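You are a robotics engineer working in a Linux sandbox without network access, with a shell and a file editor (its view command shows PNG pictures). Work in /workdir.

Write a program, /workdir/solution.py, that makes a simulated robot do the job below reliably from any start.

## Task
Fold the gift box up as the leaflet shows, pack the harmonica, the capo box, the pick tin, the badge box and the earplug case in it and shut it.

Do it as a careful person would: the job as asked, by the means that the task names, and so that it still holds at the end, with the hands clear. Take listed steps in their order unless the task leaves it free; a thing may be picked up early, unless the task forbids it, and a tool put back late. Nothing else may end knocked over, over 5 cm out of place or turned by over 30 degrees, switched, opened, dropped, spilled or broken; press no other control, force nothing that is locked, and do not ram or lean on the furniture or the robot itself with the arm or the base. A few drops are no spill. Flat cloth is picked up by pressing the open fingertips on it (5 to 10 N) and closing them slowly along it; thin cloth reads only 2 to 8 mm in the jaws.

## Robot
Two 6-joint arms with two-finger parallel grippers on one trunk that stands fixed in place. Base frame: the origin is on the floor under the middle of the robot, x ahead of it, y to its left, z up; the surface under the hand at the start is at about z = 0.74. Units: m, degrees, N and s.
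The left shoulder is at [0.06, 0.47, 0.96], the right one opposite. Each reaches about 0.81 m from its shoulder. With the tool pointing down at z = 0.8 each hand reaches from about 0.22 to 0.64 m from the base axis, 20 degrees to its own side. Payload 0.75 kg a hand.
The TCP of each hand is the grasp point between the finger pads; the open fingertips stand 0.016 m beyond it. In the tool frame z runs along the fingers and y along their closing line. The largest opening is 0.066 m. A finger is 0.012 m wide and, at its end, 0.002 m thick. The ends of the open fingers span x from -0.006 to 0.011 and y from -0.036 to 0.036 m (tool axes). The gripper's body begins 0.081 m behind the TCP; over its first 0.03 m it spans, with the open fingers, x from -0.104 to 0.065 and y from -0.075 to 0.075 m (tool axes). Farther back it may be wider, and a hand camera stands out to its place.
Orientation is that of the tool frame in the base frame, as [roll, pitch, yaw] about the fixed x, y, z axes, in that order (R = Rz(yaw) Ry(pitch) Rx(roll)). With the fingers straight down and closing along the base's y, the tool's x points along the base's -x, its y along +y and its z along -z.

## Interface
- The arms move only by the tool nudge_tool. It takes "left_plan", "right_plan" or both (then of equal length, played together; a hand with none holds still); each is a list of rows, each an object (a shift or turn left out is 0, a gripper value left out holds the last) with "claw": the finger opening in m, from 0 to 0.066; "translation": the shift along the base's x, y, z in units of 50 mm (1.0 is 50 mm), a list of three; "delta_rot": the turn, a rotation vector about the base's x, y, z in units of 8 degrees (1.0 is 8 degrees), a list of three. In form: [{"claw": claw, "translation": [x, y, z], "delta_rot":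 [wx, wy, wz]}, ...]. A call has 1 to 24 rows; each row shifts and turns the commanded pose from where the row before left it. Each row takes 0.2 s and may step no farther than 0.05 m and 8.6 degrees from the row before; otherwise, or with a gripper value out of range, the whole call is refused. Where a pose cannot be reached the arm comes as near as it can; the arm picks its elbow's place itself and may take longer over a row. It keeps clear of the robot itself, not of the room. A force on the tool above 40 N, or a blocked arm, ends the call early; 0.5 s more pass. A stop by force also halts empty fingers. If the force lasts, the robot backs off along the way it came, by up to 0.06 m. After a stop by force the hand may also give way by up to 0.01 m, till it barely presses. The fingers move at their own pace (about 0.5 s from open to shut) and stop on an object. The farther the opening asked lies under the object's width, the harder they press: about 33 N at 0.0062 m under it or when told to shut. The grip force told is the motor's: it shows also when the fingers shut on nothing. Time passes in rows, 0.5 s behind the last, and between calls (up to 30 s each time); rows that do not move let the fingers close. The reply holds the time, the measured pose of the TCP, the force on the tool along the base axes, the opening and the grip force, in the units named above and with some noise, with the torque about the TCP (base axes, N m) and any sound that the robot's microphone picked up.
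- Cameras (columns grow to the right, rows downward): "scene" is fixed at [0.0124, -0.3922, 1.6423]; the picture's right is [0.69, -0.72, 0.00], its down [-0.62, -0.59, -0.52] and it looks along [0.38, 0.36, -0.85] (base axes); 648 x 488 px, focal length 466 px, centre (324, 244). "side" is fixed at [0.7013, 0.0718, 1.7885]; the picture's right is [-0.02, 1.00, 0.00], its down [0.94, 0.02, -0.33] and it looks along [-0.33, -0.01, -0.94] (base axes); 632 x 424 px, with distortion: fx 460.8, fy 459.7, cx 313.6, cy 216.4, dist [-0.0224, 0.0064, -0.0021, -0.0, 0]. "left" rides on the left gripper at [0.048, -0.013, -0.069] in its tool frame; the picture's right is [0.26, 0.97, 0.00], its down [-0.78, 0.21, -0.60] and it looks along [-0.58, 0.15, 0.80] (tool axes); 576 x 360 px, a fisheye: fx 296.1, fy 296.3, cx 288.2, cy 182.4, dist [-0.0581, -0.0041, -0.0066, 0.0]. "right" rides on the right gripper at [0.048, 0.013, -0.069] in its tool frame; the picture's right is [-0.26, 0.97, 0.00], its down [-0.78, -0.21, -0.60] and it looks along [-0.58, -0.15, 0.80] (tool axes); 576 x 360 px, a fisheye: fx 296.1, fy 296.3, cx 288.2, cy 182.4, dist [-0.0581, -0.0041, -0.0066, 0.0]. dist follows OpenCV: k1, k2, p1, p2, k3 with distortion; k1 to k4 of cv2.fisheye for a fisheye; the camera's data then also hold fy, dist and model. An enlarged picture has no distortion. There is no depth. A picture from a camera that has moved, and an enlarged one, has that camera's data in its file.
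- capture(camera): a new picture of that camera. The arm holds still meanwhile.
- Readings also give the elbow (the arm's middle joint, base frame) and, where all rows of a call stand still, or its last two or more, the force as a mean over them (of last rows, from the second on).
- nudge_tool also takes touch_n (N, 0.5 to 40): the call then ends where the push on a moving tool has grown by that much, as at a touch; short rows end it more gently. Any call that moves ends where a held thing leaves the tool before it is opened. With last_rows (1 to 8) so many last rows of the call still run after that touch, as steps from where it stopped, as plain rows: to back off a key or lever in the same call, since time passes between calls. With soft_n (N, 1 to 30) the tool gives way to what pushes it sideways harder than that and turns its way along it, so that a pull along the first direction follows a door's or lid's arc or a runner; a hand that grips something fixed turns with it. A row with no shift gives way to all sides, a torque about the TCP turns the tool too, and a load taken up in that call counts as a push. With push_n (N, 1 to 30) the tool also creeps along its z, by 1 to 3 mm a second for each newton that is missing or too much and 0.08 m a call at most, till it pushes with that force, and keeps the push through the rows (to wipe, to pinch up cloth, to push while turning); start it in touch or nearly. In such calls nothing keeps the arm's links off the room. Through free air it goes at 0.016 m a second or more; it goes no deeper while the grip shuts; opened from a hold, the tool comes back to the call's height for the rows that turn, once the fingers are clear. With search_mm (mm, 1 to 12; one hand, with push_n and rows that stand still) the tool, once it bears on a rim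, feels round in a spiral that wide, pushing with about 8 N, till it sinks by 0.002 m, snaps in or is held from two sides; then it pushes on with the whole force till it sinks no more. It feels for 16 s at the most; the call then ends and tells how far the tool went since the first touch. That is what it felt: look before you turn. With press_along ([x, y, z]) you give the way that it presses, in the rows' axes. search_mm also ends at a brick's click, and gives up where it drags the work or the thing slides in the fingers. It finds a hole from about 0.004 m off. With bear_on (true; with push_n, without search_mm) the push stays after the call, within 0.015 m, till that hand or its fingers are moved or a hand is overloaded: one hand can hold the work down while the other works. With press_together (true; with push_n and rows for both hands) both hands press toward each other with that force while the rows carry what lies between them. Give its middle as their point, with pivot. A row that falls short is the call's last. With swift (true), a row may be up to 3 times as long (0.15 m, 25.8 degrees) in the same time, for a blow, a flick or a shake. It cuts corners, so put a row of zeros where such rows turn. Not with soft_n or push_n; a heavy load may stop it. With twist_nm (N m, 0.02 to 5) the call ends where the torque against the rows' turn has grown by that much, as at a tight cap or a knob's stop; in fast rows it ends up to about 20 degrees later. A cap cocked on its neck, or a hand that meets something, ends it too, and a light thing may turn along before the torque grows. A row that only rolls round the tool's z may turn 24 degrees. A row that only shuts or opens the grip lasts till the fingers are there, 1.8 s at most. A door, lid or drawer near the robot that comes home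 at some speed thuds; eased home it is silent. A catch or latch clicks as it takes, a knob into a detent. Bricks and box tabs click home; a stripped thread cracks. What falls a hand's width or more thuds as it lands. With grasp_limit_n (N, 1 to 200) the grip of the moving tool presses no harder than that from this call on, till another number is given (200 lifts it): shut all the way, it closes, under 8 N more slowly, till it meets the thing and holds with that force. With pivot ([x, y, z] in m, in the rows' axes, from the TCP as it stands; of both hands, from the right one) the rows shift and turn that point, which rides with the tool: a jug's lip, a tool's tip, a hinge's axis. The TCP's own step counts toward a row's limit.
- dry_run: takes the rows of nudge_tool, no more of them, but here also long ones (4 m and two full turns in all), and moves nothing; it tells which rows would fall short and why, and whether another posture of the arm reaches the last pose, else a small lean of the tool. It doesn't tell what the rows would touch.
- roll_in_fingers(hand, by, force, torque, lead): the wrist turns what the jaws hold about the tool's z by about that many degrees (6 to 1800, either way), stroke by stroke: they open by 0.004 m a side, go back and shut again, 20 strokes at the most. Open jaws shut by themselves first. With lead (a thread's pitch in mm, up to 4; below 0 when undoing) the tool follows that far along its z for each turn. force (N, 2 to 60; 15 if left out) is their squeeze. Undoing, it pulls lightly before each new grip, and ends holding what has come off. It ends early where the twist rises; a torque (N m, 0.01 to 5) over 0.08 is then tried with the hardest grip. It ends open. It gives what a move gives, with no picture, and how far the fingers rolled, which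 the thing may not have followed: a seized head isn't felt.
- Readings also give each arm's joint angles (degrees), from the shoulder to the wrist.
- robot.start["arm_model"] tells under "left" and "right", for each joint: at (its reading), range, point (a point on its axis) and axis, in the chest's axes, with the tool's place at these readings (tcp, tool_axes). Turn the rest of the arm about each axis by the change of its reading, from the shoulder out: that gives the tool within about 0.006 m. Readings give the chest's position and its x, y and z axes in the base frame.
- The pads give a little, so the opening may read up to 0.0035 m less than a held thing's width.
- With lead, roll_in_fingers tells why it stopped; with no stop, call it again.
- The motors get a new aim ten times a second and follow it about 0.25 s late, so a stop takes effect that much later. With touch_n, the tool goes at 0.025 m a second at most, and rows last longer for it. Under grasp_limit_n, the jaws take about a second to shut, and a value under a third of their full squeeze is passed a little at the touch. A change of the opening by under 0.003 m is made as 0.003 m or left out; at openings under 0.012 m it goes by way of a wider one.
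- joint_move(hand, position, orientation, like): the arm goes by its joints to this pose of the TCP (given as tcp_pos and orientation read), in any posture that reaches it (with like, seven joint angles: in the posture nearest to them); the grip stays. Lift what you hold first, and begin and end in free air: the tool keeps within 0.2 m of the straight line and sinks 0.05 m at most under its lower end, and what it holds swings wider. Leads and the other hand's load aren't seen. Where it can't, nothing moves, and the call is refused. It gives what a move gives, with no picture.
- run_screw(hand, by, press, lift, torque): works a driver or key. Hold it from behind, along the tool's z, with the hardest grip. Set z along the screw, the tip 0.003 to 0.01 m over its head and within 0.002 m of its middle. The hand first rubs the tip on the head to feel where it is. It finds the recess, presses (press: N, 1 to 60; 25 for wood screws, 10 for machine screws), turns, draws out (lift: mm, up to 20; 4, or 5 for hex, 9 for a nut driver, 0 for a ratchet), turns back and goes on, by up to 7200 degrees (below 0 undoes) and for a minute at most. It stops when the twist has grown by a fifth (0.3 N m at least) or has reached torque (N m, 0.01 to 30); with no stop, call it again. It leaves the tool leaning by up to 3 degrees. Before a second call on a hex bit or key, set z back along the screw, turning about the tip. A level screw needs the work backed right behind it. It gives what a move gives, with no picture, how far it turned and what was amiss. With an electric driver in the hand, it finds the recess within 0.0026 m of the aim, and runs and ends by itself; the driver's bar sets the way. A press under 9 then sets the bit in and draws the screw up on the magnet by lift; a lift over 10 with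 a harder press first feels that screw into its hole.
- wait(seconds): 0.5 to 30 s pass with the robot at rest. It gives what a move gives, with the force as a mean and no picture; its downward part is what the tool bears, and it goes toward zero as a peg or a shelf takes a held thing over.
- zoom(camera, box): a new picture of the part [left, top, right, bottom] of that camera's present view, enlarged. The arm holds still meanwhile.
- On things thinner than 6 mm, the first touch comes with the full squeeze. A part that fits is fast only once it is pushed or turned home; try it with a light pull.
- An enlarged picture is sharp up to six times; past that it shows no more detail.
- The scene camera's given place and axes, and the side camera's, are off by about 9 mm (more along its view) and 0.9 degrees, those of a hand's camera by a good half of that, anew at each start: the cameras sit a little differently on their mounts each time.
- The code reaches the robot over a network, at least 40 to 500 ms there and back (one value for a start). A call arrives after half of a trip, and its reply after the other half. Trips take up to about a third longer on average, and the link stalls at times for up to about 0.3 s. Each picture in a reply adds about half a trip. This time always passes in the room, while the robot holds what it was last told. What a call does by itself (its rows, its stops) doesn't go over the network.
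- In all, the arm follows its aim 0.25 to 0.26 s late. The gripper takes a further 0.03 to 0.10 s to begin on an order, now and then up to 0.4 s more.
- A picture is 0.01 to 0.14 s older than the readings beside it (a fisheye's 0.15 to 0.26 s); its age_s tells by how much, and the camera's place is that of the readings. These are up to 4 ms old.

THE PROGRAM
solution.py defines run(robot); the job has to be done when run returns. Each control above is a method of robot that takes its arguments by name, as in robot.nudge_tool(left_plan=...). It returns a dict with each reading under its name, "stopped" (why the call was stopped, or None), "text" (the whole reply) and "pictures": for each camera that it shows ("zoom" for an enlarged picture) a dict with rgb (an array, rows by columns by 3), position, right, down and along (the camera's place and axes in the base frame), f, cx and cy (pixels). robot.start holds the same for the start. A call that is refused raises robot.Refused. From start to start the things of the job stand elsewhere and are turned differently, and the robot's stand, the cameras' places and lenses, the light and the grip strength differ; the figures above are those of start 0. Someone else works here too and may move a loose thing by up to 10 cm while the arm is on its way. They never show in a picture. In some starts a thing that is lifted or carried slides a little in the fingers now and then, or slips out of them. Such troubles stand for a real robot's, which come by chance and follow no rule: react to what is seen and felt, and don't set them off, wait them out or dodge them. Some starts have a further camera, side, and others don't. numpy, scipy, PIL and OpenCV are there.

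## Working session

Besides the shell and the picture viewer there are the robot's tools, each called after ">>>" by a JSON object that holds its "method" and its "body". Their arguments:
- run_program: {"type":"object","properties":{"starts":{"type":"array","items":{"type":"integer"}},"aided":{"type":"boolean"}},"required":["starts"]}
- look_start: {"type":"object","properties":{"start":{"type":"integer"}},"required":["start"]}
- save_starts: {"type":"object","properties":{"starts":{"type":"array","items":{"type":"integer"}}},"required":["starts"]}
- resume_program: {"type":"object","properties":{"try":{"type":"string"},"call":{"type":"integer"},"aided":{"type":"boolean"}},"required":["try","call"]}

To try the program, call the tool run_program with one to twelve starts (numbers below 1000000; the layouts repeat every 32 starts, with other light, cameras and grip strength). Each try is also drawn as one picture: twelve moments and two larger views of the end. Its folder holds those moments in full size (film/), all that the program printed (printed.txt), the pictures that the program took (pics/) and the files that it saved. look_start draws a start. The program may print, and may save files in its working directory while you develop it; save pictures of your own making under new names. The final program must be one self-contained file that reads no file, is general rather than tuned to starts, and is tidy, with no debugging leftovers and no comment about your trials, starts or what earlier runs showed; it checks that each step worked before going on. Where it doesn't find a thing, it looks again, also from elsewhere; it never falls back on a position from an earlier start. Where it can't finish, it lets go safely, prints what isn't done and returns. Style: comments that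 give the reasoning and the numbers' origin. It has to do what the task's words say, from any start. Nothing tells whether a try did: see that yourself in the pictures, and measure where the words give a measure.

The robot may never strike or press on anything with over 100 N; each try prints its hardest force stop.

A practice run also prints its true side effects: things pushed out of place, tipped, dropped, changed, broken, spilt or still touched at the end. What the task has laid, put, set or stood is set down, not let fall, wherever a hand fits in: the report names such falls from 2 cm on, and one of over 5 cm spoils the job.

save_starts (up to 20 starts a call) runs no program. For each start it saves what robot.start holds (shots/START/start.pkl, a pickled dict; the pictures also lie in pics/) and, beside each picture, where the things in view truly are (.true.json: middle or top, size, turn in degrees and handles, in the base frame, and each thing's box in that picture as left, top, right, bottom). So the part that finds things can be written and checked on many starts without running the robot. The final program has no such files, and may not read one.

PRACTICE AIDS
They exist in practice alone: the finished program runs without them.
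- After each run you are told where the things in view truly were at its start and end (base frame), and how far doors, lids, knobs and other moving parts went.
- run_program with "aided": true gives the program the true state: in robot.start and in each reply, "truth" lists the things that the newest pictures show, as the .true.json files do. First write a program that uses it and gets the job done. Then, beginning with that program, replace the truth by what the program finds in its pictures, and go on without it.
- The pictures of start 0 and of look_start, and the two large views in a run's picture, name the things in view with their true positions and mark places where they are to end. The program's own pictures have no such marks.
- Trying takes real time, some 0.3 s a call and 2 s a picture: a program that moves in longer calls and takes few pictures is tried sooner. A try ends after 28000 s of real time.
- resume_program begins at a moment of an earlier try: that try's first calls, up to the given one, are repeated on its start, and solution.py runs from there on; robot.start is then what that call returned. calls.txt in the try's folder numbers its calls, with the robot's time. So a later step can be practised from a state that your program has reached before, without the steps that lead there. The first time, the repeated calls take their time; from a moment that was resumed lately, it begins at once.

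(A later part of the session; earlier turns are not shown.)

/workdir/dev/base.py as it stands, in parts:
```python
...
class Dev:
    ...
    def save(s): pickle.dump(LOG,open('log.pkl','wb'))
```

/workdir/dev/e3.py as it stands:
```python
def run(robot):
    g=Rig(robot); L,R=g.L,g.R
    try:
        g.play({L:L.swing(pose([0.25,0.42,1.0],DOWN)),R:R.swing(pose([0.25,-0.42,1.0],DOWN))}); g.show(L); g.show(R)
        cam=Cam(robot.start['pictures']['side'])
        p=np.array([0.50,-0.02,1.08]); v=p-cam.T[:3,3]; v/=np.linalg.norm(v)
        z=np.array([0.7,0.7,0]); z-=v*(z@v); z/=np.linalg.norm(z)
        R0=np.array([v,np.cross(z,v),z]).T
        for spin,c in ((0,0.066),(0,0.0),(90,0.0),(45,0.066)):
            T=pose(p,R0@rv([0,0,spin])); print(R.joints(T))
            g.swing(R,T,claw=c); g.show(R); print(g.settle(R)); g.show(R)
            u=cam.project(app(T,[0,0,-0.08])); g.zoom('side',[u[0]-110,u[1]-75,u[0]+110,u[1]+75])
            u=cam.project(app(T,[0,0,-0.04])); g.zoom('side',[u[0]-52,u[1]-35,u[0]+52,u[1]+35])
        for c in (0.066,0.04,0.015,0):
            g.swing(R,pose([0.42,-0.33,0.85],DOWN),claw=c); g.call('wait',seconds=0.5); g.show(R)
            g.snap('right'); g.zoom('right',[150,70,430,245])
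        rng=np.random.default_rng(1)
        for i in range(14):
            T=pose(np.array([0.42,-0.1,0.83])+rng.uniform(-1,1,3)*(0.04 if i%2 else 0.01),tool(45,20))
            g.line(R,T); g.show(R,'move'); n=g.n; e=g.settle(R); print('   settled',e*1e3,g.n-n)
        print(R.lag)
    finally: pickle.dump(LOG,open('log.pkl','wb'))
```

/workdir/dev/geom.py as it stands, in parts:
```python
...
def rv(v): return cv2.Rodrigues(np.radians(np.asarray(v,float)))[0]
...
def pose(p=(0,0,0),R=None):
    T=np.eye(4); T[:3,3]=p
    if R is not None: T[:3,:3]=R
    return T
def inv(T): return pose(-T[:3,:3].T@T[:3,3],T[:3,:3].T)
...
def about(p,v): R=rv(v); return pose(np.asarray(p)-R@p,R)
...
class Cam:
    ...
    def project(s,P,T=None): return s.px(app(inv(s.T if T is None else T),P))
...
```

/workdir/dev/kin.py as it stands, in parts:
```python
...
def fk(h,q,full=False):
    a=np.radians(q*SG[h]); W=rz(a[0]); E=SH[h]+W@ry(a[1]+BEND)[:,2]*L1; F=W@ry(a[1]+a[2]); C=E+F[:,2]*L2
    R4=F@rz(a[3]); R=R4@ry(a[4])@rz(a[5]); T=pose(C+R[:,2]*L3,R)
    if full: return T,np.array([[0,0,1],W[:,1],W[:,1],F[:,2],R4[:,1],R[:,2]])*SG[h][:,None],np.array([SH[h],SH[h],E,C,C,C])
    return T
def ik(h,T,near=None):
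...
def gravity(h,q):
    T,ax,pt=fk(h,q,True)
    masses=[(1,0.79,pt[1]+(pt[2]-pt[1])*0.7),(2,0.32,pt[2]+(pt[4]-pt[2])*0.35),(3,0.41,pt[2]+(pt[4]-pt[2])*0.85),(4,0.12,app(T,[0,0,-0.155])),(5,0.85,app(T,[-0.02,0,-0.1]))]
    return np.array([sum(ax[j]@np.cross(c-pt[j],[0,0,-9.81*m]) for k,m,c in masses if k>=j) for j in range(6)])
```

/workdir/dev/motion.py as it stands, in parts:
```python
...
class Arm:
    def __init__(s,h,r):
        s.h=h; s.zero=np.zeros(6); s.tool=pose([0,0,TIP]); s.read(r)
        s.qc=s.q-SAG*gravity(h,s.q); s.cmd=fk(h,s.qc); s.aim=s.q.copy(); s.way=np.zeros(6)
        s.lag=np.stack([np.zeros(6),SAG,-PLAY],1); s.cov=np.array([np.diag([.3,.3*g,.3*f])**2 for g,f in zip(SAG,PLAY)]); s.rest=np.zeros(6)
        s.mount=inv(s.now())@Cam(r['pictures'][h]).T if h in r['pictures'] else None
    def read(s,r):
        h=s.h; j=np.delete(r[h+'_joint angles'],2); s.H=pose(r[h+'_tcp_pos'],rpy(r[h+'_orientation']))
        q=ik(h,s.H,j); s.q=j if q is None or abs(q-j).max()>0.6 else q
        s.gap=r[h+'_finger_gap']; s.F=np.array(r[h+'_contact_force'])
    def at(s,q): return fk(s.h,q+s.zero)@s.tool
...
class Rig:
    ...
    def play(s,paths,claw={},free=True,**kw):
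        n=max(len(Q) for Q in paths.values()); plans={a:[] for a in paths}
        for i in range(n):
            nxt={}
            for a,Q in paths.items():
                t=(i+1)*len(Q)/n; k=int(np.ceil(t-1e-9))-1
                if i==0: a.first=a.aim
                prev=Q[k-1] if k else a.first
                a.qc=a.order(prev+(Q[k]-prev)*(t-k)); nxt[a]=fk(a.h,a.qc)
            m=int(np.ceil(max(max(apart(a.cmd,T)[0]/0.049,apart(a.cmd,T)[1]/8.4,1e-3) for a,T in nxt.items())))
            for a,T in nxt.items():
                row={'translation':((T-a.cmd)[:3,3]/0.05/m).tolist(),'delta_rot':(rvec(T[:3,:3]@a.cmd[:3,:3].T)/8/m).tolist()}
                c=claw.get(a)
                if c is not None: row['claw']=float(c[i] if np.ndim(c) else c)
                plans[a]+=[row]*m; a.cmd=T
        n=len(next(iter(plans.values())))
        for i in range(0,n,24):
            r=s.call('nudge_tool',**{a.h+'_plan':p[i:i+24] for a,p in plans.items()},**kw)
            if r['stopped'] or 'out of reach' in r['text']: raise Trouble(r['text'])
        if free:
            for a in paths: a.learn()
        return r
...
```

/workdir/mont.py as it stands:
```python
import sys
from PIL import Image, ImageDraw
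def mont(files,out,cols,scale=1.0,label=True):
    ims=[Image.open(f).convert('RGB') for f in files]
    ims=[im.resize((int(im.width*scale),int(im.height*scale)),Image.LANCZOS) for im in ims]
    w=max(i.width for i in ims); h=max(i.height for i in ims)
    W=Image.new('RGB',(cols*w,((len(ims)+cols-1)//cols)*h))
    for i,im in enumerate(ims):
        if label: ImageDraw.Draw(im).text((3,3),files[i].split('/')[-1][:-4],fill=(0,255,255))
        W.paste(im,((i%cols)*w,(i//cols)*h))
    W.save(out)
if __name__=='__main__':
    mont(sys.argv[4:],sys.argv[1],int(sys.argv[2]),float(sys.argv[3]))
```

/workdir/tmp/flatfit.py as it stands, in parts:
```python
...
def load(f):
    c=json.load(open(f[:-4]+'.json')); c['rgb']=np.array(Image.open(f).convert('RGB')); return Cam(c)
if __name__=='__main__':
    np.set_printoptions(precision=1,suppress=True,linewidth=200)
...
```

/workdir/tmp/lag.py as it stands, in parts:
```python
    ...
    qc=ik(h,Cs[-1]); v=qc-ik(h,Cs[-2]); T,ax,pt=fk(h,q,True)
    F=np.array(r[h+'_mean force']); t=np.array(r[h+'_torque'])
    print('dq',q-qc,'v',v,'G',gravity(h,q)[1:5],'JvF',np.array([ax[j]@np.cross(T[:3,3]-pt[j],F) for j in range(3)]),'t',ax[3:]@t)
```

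>>> {"method": "run_program", "body": {"starts": [14]}}

```text
start 14: the program crashed; ended at 3 s after 1 calls; force stops 0; side effects: none; picture: runs/006_start14/film.png
truly, at the start (base frame, m): gift box middle [0.45, -0.046, 0.741], turned 0.0 degrees; harmonica middle [0.602, -0.294, 0.75], turned 70.0 degrees; gift box inside top [0.45, -0.044, 0.743], turned 0.0 degrees; capo box middle [0.415, -0.333, 0.75], turned -49.0 degrees; pick tin middle [0.323, -0.424, 0.749], turned -166.0 degrees; badge box middle [0.508, 0.413, 0.749], turned -138.0 degrees; earplug case middle [0.592, 0.328, 0.75], turned -113.0 degrees; gift box left back ear middle [0.326, 0.056, 0.741], turned to 0.0 degrees (shut 90.0, open 0.0); gift box left lid wing middle [0.337, 0.158, 0.741], turned to 0.0 degrees (shut 90.0, open 0.0); gift box inner wall middle [0.451, -0.209, 0.741], turned to -0.0 degrees (shut 90.0, open 0.0); gift box back wall middle [0.449, 0.057, 0.741], turned to -0.0 degrees (shut 90.0, open 0.0); gift box wall top middle [0.451, -0.179, 0.741], turned to -0.0 degrees (shut 90.0, open 0.0); gift box left side middle [0.327, -0.047, 0.741], turned to 0.0 degrees (shut 90.0, open 0.0); gift box front wall middle [0.451, -0.149, 0.741], turned to -0.0 degrees (shut 90.0, open 0.0); gift box lid middle [0.449, 0.155, 0.741], turned to 0.0 degrees (shut 90.0, open 0.0); gift box left front ear middle [0.328, -0.149, 0.741], turned to -0.0 degrees (shut 90.0, open 0.0)
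truly, at the end (base frame, m): gift box middle [0.45, -0.046, 0.741], turned 0.0 degrees; harmonica middle [0.602, -0.294, 0.75], turned 70.0 degrees; gift box inside top [0.45, -0.044, 0.743], turned 0.0 degrees; capo box middle [0.415, -0.333, 0.75], turned -49.0 degrees; pick tin middle [0.323, -0.424, 0.749], turned -166.0 degrees; badge box middle [0.508, 0.413, 0.749], turned -138.0 degrees; earplug case middle [0.592, 0.328, 0.75], turned -113.0 degrees; gift box lid flap middle [0.448, 0.249, 0.741], turned to 0.0 degrees (shut 90.0, open 0.0); gift box left lid wing middle [0.337, 0.158, 0.741], turned to 0.0 degrees (shut 90.0, open 0.0); gift box left front ear middle [0.328, -0.149, 0.741], turned to -0.0 degrees (shut 90.0, open 0.0); gift box inner wall middle [0.451, -0.209, 0.741], turned to -0.0 degrees (shut 90.0, open 0.0); gift box wall top middle [0.451, -0.179, 0.741], turned to -0.0 degrees (shut 90.0, open 0.0); gift box lid middle [0.449, 0.155, 0.741], turned to 0.0 degrees (shut 90.0, open 0.0); gift box front wall middle [0.451, -0.149, 0.741], turned to -0.0 degrees (shut 90.0, open 0.0)
truly, parts that move: gift box left back ear turns from 90 (shut) to 0 (open) degrees: 0 at the start, 0 to 0 on the way, 0 at the end; gift box left lid wing turns from 90 (shut) to 0 (open) degrees: 0 at the start, 0 to 0 on the way, 0 at the end; gift box inner wall turns from 90 (shut) to 0 (open) degrees: -0 at the start, -0 to -0 on the way, -0 at the end; gift box back wall turns from 90 (shut) to 0 (open) degrees: -0 at the start, -0 to -0 on the way, -0 at the end; gift box wall top turns from 90 (shut) to 0 (open) degrees: -0 at the start, -0 to -0 on the way, -0 at the end; gift box left side turns from 90 (shut) to 0 (open) degrees: 0 at the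 start, 0 to 0 on the way, 0 at the end; gift box front wall turns from 90 (shut) to 0 (open) degrees: -0 at the start, -0 to -0 on the way, -0 at the end; gift box lid turns from 90 (shut) to 0 (open) degrees: 0 at the start, 0 to 0 on the way, 0 at the end
1  left tip [251.2  419.03 998.5 ] err [ 1.2  -0.97 -1.5 ] dq [ 0.29  0.35  0.06 -0.1  -0.38  0.  ] F [10.3 -4.   5. ] gap 0.066
1  right tip [ 250.67 -418.13  998.  ] err [ 0.67  1.87 -2.  ] dq [ 0.55  0.38  0.14 -0.07 -0.39  0.46] F [9.8 4.9 5. ] gap 0.066
None
Traceback (most recent call last):
  File "solution.py", line 203, in run
    g.swing(R,T,claw=c); g.show(R); print(g.settle(R)); g.show(R)
    ~~~~~~~^^^^^^^^^^^^
  File "solution.py", line 178, in swing
    def swing(s,a,G,claw=None): return s.play({a:a.swing(G)},{a:claw})
                                                 ~~~~~~~^^^
  File "solution.py", line 127, in swing
    if q is None: raise Trouble(f'{s.h} hand cannot reach {G[:3,3]}')
                  ^^^^^^^^^^^^^^^^^^^^^^^^^^^^^^^^^^^^^^^^^^^^^^^^^^^
<run_path>.Trouble: right hand cannot reach [ 0.5  -0.02  1.08]
```

```bash
cd /workdir; cat > dev/mock.py <<'E'
"""Kinematic stand-in for the robot: python3 dev/mock.py START  (runs solution.py)"""
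import sys,pickle,runpy,json,glob,os,numpy as np
exec(open('/workdir/dev/geom.py').read()+open('/workdir/dev/kin.py').read())
SAG=np.array([0,0.17,0.08,0.9,0.5,0]); PLAY=np.array([0.21,1.1,0.54,0.12,0.37,0.26])
class Mock:
    class Refused(Exception): pass
    def __init__(s,n):
        s.start=pickle.load(open(f'/workdir/shots/{n}/start.pkl','rb')); T={}
        for f in glob.glob(f'/workdir/shots/{n}/pics/*.true.json'):
            for t in json.load(open(f))['things']: T[t['name']]=t
        s.start['truth']=list(T.values()); s.q={};s.cmd={};s.s={};s.gap={};s.t=0;s.n=0
        for h in ('left','right'):
            q=np.delete(s.start[h+'_joint angles'],2); s.q[h]=q; s.s[h]=q-SAG*gravity(h,q); s.cmd[h]=fk(h,s.s[h]); s.gap[h]=0.066
    def reply(s):
        s.n+=1; r={'stopped':None,'text':'','pictures':{},'time':s.t}
        for h,q in s.q.items():
            T=fk(h,q); r.update({h+'_tcp_pos':T[:3,3].tolist(),h+'_orientation':Rot.from_matrix(T[:3,:3]).as_euler('xyz',degrees=True).tolist(),h+'_joint angles':np.insert(q,2,0).tolist(),h+'_finger_gap':s.gap[h],h+'_contact_force':[0,0,0],h+'_grasp_force':0,h+'_mean force':[0,0,0]})
        return r
    def nudge_tool(s,left_plan=None,right_plan=None,**kw):
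        for h,P in (('left',left_plan),('right',right_plan)):
            for row in P or []:
                t=np.array(row.get('translation',[0,0,0]))*0.05; w=np.array(row.get('delta_rot',[0,0,0]))*8
                assert np.linalg.norm(t)<=0.05 and np.linalg.norm(w)<=8.6 and len(P)<=24
                C=s.cmd[h]=pose(s.cmd[h][:3,3]+t,rv(w)@s.cmd[h][:3,:3]); qc=ik(h,C,s.q[h])
                assert qc is not None
                s.s[h]=np.clip(s.s[h],qc-PLAY,qc+PLAY); s.q[h]=s.s[h]+SAG*gravity(h,s.q[h]); s.gap[h]=row.get('claw',s.gap[h])
        s.t+=0.5+0.2*len(left_plan or right_plan); return s.reply()
    def wait(s,seconds): s.t+=seconds; return s.reply()
    def capture(s,camera): s.n+=1; return {'text':'','stopped':None,'pictures':{camera:s.start['pictures'][camera]}}
    def zoom(s,camera,box): s.n+=1; return {'text':'','stopped':None,'pictures':{'zoom':s.start['pictures'][camera]}}
if __name__=='__main__':
    m=Mock(int(sys.argv[1])); run=runpy.run_path('/workdir/solution.py')['run']; os.chdir('/workdir/tmp'); run(m); print('calls',m.n,'time',m.t)
E
sed -i 's/R0=np.array(\[v,np.cross(z,v),z\]).T/R0=np.array([v,np.cross(z,v),z]).T/; s/z=np.array(\[0.7,0.7,0\])/z=np.array([0.9,0.3,0])/; s/p=np.array(\[0.50,-0.02,1.08\])/p=np.array([0.52,-0.08,1.1])/' dev/e3.py; cat dev/geom.py dev/kin.py dev/motion.py dev/e3.py > solution.py; python3 dev/mock.py 14 2>&1 | cut -c1-150 | tail -20; python3 - <<'E'
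exec(open('solution.py').read())
c=np.array([0.19,-0.04,1.9]);p=np.array([0.52,-0.08,1.1]); v=p-c; v/=np.linalg.norm(v)
for z in ([.9,.3,0],[0,1,0],[-.4,1,0]):
  z=np.array(z,float); z-=v*(z@v); z/=np.linalg.norm(z);R0=np.array([v,np.cross(z,v),z]).T
  for sp in (0,90,-90): print(z,sp,ik('right',pose(p,R0@rv([0,0,sp]))))
E
```

```text
45 move right tip [ 420.87 -108.67  833.  ] err [ 0.55 -0.99  0.53] dq [-0.13 -0.1   0.05  0.05  0.06 -0.06] F [0 0 0] gap 0.0
46 !! None ['']
47 !! None ['']
   settled 0.3170857568250219 2
48 !! None ['']
48 move right tip [442.11 -91.   863.17] err [-0.03 -0.04 -0.21] dq [-0.    0.02  0.01  0.01 -0.02  0.03] F [0 0 0] gap 0.0
   settled 0.21486848788773208 0
49 !! None ['']
49 move right tip [410.64 -99.54 828.81] err [-0.15 -0.11 -0.37] dq [-0.01  0.03  0.02  0.05 -0.01 -0.01] F [0 0 0] gap 0.0
   settled 0.41553298106110326 0
50 !! None ['']
50 move right tip [385.04 -88.67 858.04] err [ 0.05  0.02 -0.18] dq [-0.02  0.01  0.02  0.04 -0.06 -0.01] F [0 0 0] gap 0.0
   settled 0.18447963819399246 0
[[-0.04  0.   -0.21]
 [ 0.09  0.18 -1.13]
 [-0.18  0.08 -0.52]
 [ 0.1   0.74 -0.12]
 [ 0.04  0.65 -0.36]
 [-0.09  0.   -0.27]]
calls 50 time 50.199999999999996
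[0.87 0.35 0.34] 0 [  48.13   25.56   99.64 -151.73   60.42  144.95]
[0.87 0.35 0.34] 90 [  48.13   25.56   99.64 -151.73   60.42 -125.05]
[0.87 0.35 0.34] -90 [  48.13   25.56   99.64 -151.73   60.42   54.95]
[ 0.02  1.   -0.04] 0 [  22.65   30.79   74.38   93.98   66.53 -127.92]
[ 0.02  1.   -0.04] 90 [ 22.65  30.79  74.38  93.98  66.53 -37.92]
[ 0.02  1.   -0.04] -90 [ 22.65  30.79  74.38  93.98  66.53 142.08]
[-0.31  0.94 -0.17] 0 [  21.29   46.75   40.81   79.89   87.31 -107.39]
[-0.31  0.94 -0.17] 90 [ 21.29  46.75  40.81  79.89  87.31 -17.39]
[-0.31  0.94 -0.17] -90 [ 21.29  46.75  40.81  79.89  87.31 162.61]
```

```bash
cd /workdir; sed -i "s/odd=\[l for l in r\['text'\].split('\\\\n') if not/odd=[l for l in r['text'].split('\\\\n') if l and not/" dev/motion.py; sed -i 's/z=np.array(\[0.9,0.3,0\])/z=np.array([0.2,1.,0])/; s/(90,0.0),(45,0.066)/(90,0.0),(135,0.066)/' dev/e3.py;  cat dev/geom.py dev/kin.py dev/motion.py dev/e3.py > solution.py; python3 dev/mock.py 14 2>&1 | cut -c1-150 | head -6
```

```text
1  left tip [250.1  420.03 998.92] err [ 0.1   0.03 -1.08] dq [ 0.01  0.23  0.06 -0.02 -0.05  0.01] F [0 0 0] gap 0.066
1  right tip [ 250.58 -419.61  999.6 ] err [ 0.58  0.39 -0.4 ] dq [ 0.    0.23 -0.07  0.06 -0.05 -0.  ] F [0 0 0] gap 0.066
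[  22.99   24.35   87.9   105.59   59.66 -139.6 ]
2  right tip [ 520.11  -79.63 1100.13] err [0.11 0.37 0.13] dq [ 0.01  0.07 -0.2  -0.21  0.    0.17] F [0 0 0] gap 0.066
0.0004133725968726727
2  right tip [ 520.11  -79.63 1100.13] err [0.11 0.37 0.13] dq [ 0.01  0.07 -0.2  -0.21  0.    0.17] F [0 0 0] gap 0.066
```

>>> {"method": "run_program", "body": {"starts": [14]}}

```text
start 14: the program ran to its end; ended at 104 s after 92 calls; force stops 0; side effects: none; picture: runs/007_start14/film.png
truly, at the start (base frame, m): gift box middle [0.45, -0.046, 0.741], turned 0.0 degrees; harmonica middle [0.602, -0.294, 0.75], turned 70.0 degrees; gift box inside top [0.45, -0.044, 0.743], turned 0.0 degrees; capo box middle [0.415, -0.333, 0.75], turned -49.0 degrees; pick tin middle [0.323, -0.424, 0.749], turned -166.0 degrees; badge box middle [0.508, 0.413, 0.749], turned -138.0 degrees; earplug case middle [0.592, 0.328, 0.75], turned -113.0 degrees; gift box left back ear middle [0.326, 0.056, 0.741], turned to 0.0 degrees (shut 90.0, open 0.0); gift box left lid wing middle [0.337, 0.158, 0.741], turned to 0.0 degrees (shut 90.0, open 0.0); gift box inner wall middle [0.451, -0.209, 0.741], turned to -0.0 degrees (shut 90.0, open 0.0); gift box back wall middle [0.449, 0.057, 0.741], turned to -0.0 degrees (shut 90.0, open 0.0); gift box wall top middle [0.451, -0.179, 0.741], turned to -0.0 degrees (shut 90.0, open 0.0); gift box left side middle [0.327, -0.047, 0.741], turned to 0.0 degrees (shut 90.0, open 0.0); gift box front wall middle [0.451, -0.149, 0.741], turned to -0.0 degrees (shut 90.0, open 0.0); gift box lid middle [0.449, 0.155, 0.741], turned to 0.0 degrees (shut 90.0, open 0.0); gift box left front ear middle [0.328, -0.149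, 0.741], turned to -0.0 degrees (shut 90.0, open 0.0)
truly, at the end (base frame, m): gift box middle [0.45, -0.046, 0.741], turned 0.0 degrees; harmonica middle [0.602, -0.294, 0.75], turned 70.0 degrees; gift box inside top [0.45, -0.044, 0.743], turned 0.0 degrees; capo box middle [0.415, -0.333, 0.75], turned -49.0 degrees; pick tin middle [0.323, -0.424, 0.749], turned -166.0 degrees; badge box middle [0.508, 0.413, 0.749], turned -138.0 degrees; earplug case middle [0.592, 0.328, 0.75], turned -113.0 degrees; gift box left side middle [0.327, -0.047, 0.741], turned to 0.0 degrees (shut 90.0, open 0.0); gift box left front ear middle [0.328, -0.149, 0.741], turned to -0.0 degrees (shut 90.0, open 0.0); gift box front wall middle [0.451, -0.149, 0.741], turned to -0.0 degrees (shut 90.0, open 0.0); gift box wall top middle [0.451, -0.179, 0.741], turned to -0.0 degrees (shut 90.0, open 0.0); gift box inner wall middle [0.451, -0.209, 0.741], turned to -0.0 degrees (shut 90.0, open 0.0); gift box left back ear middle [0.326, 0.056, 0.741], turned to 0.0 degrees (shut 90.0, open 0.0); gift box back wall middle [0.449, 0.057, 0.741], turned to -0.0 degrees (shut 90.0, open 0.0); gift box right side middle [0.573, -0.045, 0.741], turned to 0.0 degrees (shut 90.0, open 0.0); gift box right front ear middle [0.574, -0.148, 0.741], turned to -0.0 degrees (shut 90.0, open 0.0)
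truly, parts that move: gift box left back ear turns from 90 (shut) to 0 (open) degrees: 0 at the start, 0 to 0 on the way, 0 at the end; gift box left lid wing turns from 90 (shut) to 0 (open) degrees: 0 at the start, 0 to 0 on the way, 0 at the end; gift box inner wall turns from 90 (shut) to 0 (open) degrees: -0 at the start, -0 to -0 on the way, -0 at the end; gift box back wall turns from 90 (shut) to 0 (open) degrees: -0 at the start, -0 to -0 on the way, -0 at the end; gift box wall top turns from 90 (shut) to 0 (open) degrees: -0 at the start, -0 to -0 on the way, -0 at the end; gift box left side turns from 90 (shut) to 0 (open) degrees: 0 at the start, 0 to 0 on the way, 0 at the end; gift box front wall turns from 90 (shut) to 0 (open) degrees: -0 at the start, -0 to -0 on the way, -0 at the end; gift box lid turns from 90 (shut) to 0 (open) degrees: 0 at the start, 0 to 0 on the way, 0 at the end
.06] F [ 6.1  2.4 -5. ] gap 0.0
44 move right tip [419.92 -90.64 823.47] err [-0.32  0.35  0.59] dq [ 0.14 -0.1   0.07 -0.36 -0.06  0.05] F [ -9.4 -10.2   3.1] gap 0.0
   settled 0.7550653942457491 0
45 move right tip [ 456.64 -112.66  826.5 ] err [0.75 2.4  2.64] dq [ 0.15 -0.1  -0.31 -0.04 -0.   -0.1 ] F [-12.1 -10.6   1.7] gap 0.0
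   settled 0.49951488207798245 1
47 move right tip [ 428.04 -101.81  830.84] err [ 1.49  0.   -0.16] dq [-0.07  0.31 -0.6  -0.18  0.59  0.45] F [12.9 12.5 -4.5] gap 0.0
   settled 2.2333912397526463 4
52 move right tip [382.97 -78.71 832.25] err [ 0.77  1.01 -0.81] dq [ 0.09  0.38 -0.53 -0.32  0.39  0.34] F [12.  13.2 -4.4] gap 0.0
   settled 0.8239511981006418 4
57 move right tip [417.3  -92.52 826.4 ] err [0.71 1.72 0.34] dq [ 0.24  0.08 -0.09 -0.68 -0.36  0.77] F [-10.4 -11.7   0.9] gap 0.0
   settled 0.6747830169453095 1
59 move right tip [ 415.72 -128.02  821.16] err [-0.56  1.25 -1.09] dq [ 0.11  0.23 -0.18  0.17  0.05 -0.14] F [11.4 11.7 -5.6] gap 0.0
   settled 1.6290817399760897 4
64 move right tip [ 414.82 -106.57  836.09] err [ 0.75 -1.82  1.09] dq [-0.25 -0.36  0.47  0.19 -0.41 -0.2 ] F [ -9.7 -10.6   2.2] gap 0.0
   settled 0.721053915195175 1
66 move right tip [403.79 -99.29 868.86] err [1.36 1.9  0.4 ] dq [ 0.14  0.4  -0.77 -0.36  0.48  0.67] F [ 2.2  1.1 -9.2] gap 0.0
   settled 0.9610925656734027 4
71 move right tip [429.01 -94.93 831.57] err [-0.23  0.57  0.75] dq [ 0.12 -0.08 -0.   -0.23 -0.02  0.29] F [-10.5  -9.2   3.6] gap 0.0
   settled 0.6989796743029607 2
74 move right tip [ 401.82 -127.32  867.16] err [-0.33 -0.17 -0.44] dq [-0.07  0.03  0.02  0.3   0.05 -0.21] F [10.1 12.1 -5.5] gap 0.0
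   settled 0.5758660454222948 0
75 move right tip [ 421.1  -108.63  833.15] err [ 0.78 -0.95  0.68] dq [-0.24 -0.01 -0.2   0.42  0.41 -0.47] F [ -8.7 -10.8   3.3] gap 0.0
   settled 0.517706793025437 2
78 move right tip [441.15 -90.33 862.68] err [-0.99  0.63 -0.7 ] dq [ 0.23 -0.09  0.36 -0.39 -0.47 -0.06] F [-12.5 -10.    0.4] gap 0.0
   settled 0.8170395780771051 4
83 move right tip [ 410.65 -100.78  829.65] err [-0.15 -1.35  0.46] dq [-0.08 -0.13  0.07 -0.05  0.27 -0.13] F [13.3 12.6 -5. ] gap 0.0
   settled 1.129909955328812 4
88 move right tip [385.09 -90.51 859.07] err [ 0.1  -1.82  0.86] dq [-0.16 -0.34  0.4   0.06 -0.17 -0.2 ] F [11.  11.9 -5.5] gap 0.0
   settled 0.6349664450716836 4
[[ 0.06  0.   -0.19]
 [ 0.09  0.19 -1.24]
 [-0.15  0.08 -0.46]
 [-0.17  0.93 -0.15]
 [-0.01  0.55 -0.27]
 [ 0.19  0.   -0.28]]
```

```bash
cd /workdir; ls runs/007_start14/pics/*.png | xargs -n1 basename | tr '\n' ' '; Z=($(ls runs/007_start14/pics/*zoom.png)); python3 mont.py tmp/a.png 3 0.85 ${Z[0]} ${Z[2]} ${Z[4]} ${Z[1]} ${Z[3]} ${Z[5]} ${Z[8]} ${Z[10]} ${Z[11]}
```

```text
000_left.png 000_right.png 000_scene.png 000_side.png 006_zoom.png 007_zoom.png 014_zoom.png 015_zoom.png 022_zoom.png 023_zoom.png 031_zoom.png 032_zoom.png 036_right.png 037_zoom.png 040_right.png 041_zoom.png 045_right.png 046_zoom.png 050_right.png 051_zoom.png 
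```

View /workdir/tmp/a.png

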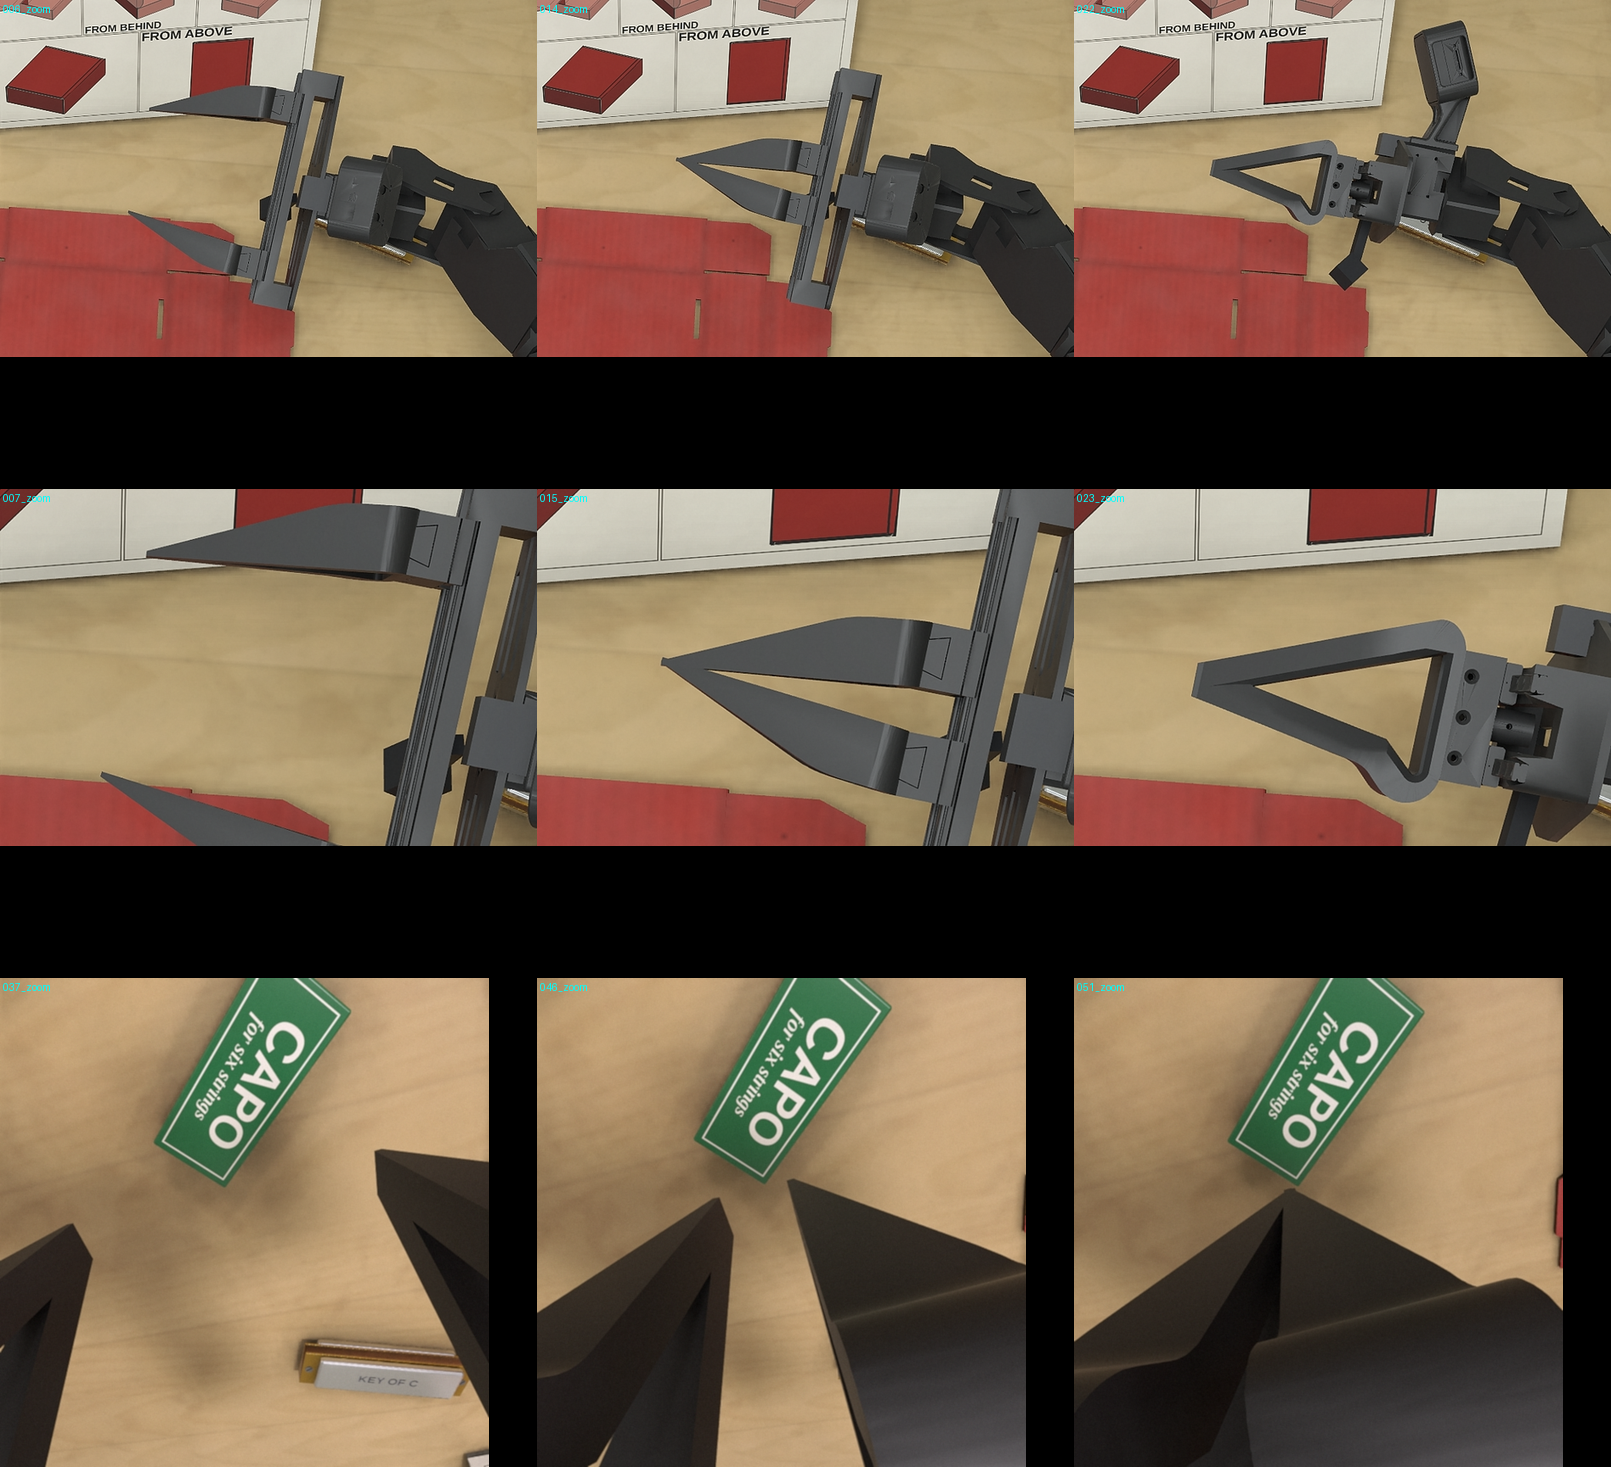

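```bash
cd /workdir; cat > tmp/fing.py <<'E'
exec(open('dev/geom.py').read())
import json,glob,pickle
from PIL import Image
np.set_printoptions(precision=2,suppress=True,linewidth=200)
def load(f):
    c=json.load(open(f[:-4]+'.json')); c['rgb']=np.array(Image.open(f).convert('RGB')); return Cam(c)
def edges(sh,gap,camy):
    w,t,ki,ko,kp,km,g0=sh; E=[]
    for s in (1,-1):
        def pt(xs,outer,d): return np.array([(w/2+kp*d) if xs>0 else -(w/2+km*d), s*(gap*500+g0+(t+ko*d if outer else ki*d)),-d])/1e3
        E.append((pt(1,1,1),pt(1,1,25),20))
        if s*camy<gap*500-3: E+= [(pt(1,0,0)*.9+.1*pt(-1,0,0),pt(-1,0,0)*.9+.1*pt(1,0,0),10),(pt(-1,0,1),pt(-1,0,30),20)]
        else: E.append((pt(1,0,1),pt(1,0,25),20))
        E.append((pt(1,1,0)*.7+.3*pt(1,0,0),pt(1,1,0)*.3+.7*pt(1,0,0),2))
        E[-4 if len(E)>=4 else 0]
        yield [(a,b,n,np.array([0,s*(gap/2+0.002),-0.012])) for a,b,n in E]; E=[]
def samples(sh,gap,camy):
    P=[];D=[];C=[]
    for E in edges(sh,gap,camy):
        for a,b,n,c in E:
            for t in np.linspace(0,1,n): P.append(a+(b-a)*t);D.append((b-a)/np.linalg.norm(b-a)*1e-4);C.append(c)
    return np.array(P),np.array(D),np.array(C)
def measure(cam,T,sh,gap,camy,rad):
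    P,D,C=samples(sh,gap,camy); u=cam.project(P,T); t=cam.project(P+D,T)-u; n=np.stack([t[:,1],-t[:,0]],1); n/=np.linalg.norm(n,axis=1,keepdims=True)
    n*=np.sign(((u-cam.project(C,T))*n).sum(1))[:,None]
    G=cv2.GaussianBlur(cam.rgb[...,0].astype('f'),(0,0),0.8); s=np.arange(-rad-1,rad+1.1,0.5); S=(u[:,None]+s[None,:,None]*n[:,None]).astype('f')
    g=cv2.remap(G,S[...,0],S[...,1],cv2.INTER_LINEAR,borderMode=cv2.BORDER_REPLICATE); sc=g[:,2:]-g[:,:-2]; k=np.clip(sc.argmax(1),1,sc.shape[1]-2); i=np.arange(len(k))
    a,b,c=sc[i,k-1],sc[i,k],sc[i,k+1]; off=s[1:-1][k]+np.clip(0.25*(a-c)/np.minimum(a-2*b+c,-1e-6),-.5,.5)
    return u+off[:,None]*n,n,(b>8)
L=pickle.load(open('runs/007_start14/log.pkl','rb'))
Z=sorted(glob.glob('runs/007_start14/pics/*zoom.png'))[8:11]; caps=[l for l in L if l[1]=='zoom'][8:11]
cams=[load(f) for f in Z]; gaps=[c[2]['right'][5] for c in caps]; M=[inv(c[2]['right'][6])@k.T for c,k in zip(caps,cams)]
print(gaps)
x=np.r_[-4,0,0,0,0,0,11,1.5,.084,.424,.17,.39,0.]; x0=x.copy()
def TT(x,m): return pose(x[:3]/1e3)@about(m[:3,3],x[3:6])@m
for rad in (60,40,20,10,5,3,3):
    ms=[measure(c,TT(x,m),x[6:],g,13,rad) for c,m,g in zip(cams,M,gaps)]
    def res(x): return np.r_[np.concatenate([((c.project(samples(x[6:],g,13)[0],TT(x,m))-u)*n).sum(1)[ok]/max(rad/8,.4) for c,m,g,(u,n,ok) in zip(cams,M,gaps,ms)]),(x-x0)/np.r_[5,5,5,.3,.3,.3,1,.5,.02,.03,.03,.03,1]*(1 if rad<15 else np.r_[1,1,1,[9]*10])]
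    r=least_squares(res,x,loss='cauchy'); x=r.x
print(x,np.median(abs(r.fun))*.4); print(x[8:12].tolist())
o=[]
for c,m,g in zip(cams,M,gaps):
    im=c.rgb.copy()
    for p in c.project(samples(x[6:],g,13)[0],TT(x,m)): cv2.circle(im,(int(p[0]+.5),int(p[1]+.5)),1,(0,255,0),-1)
    o.append(im[150:450])
Image.fromarray(np.hstack(o)).save('tmp/a.png')
E
python3 tmp/fing.py
```

```text
[0.0659, 0.0399, 0.015]
[-4.92  2.57  1.87 -0.05  0.17 -0.62 10.06  1.95  0.11  0.47  0.18  0.38 -0.2 ] 0.31042143069958295
[0.10576053120384252, 0.47036214990838027, 0.18098573321537606, 0.37601994086842366]
```

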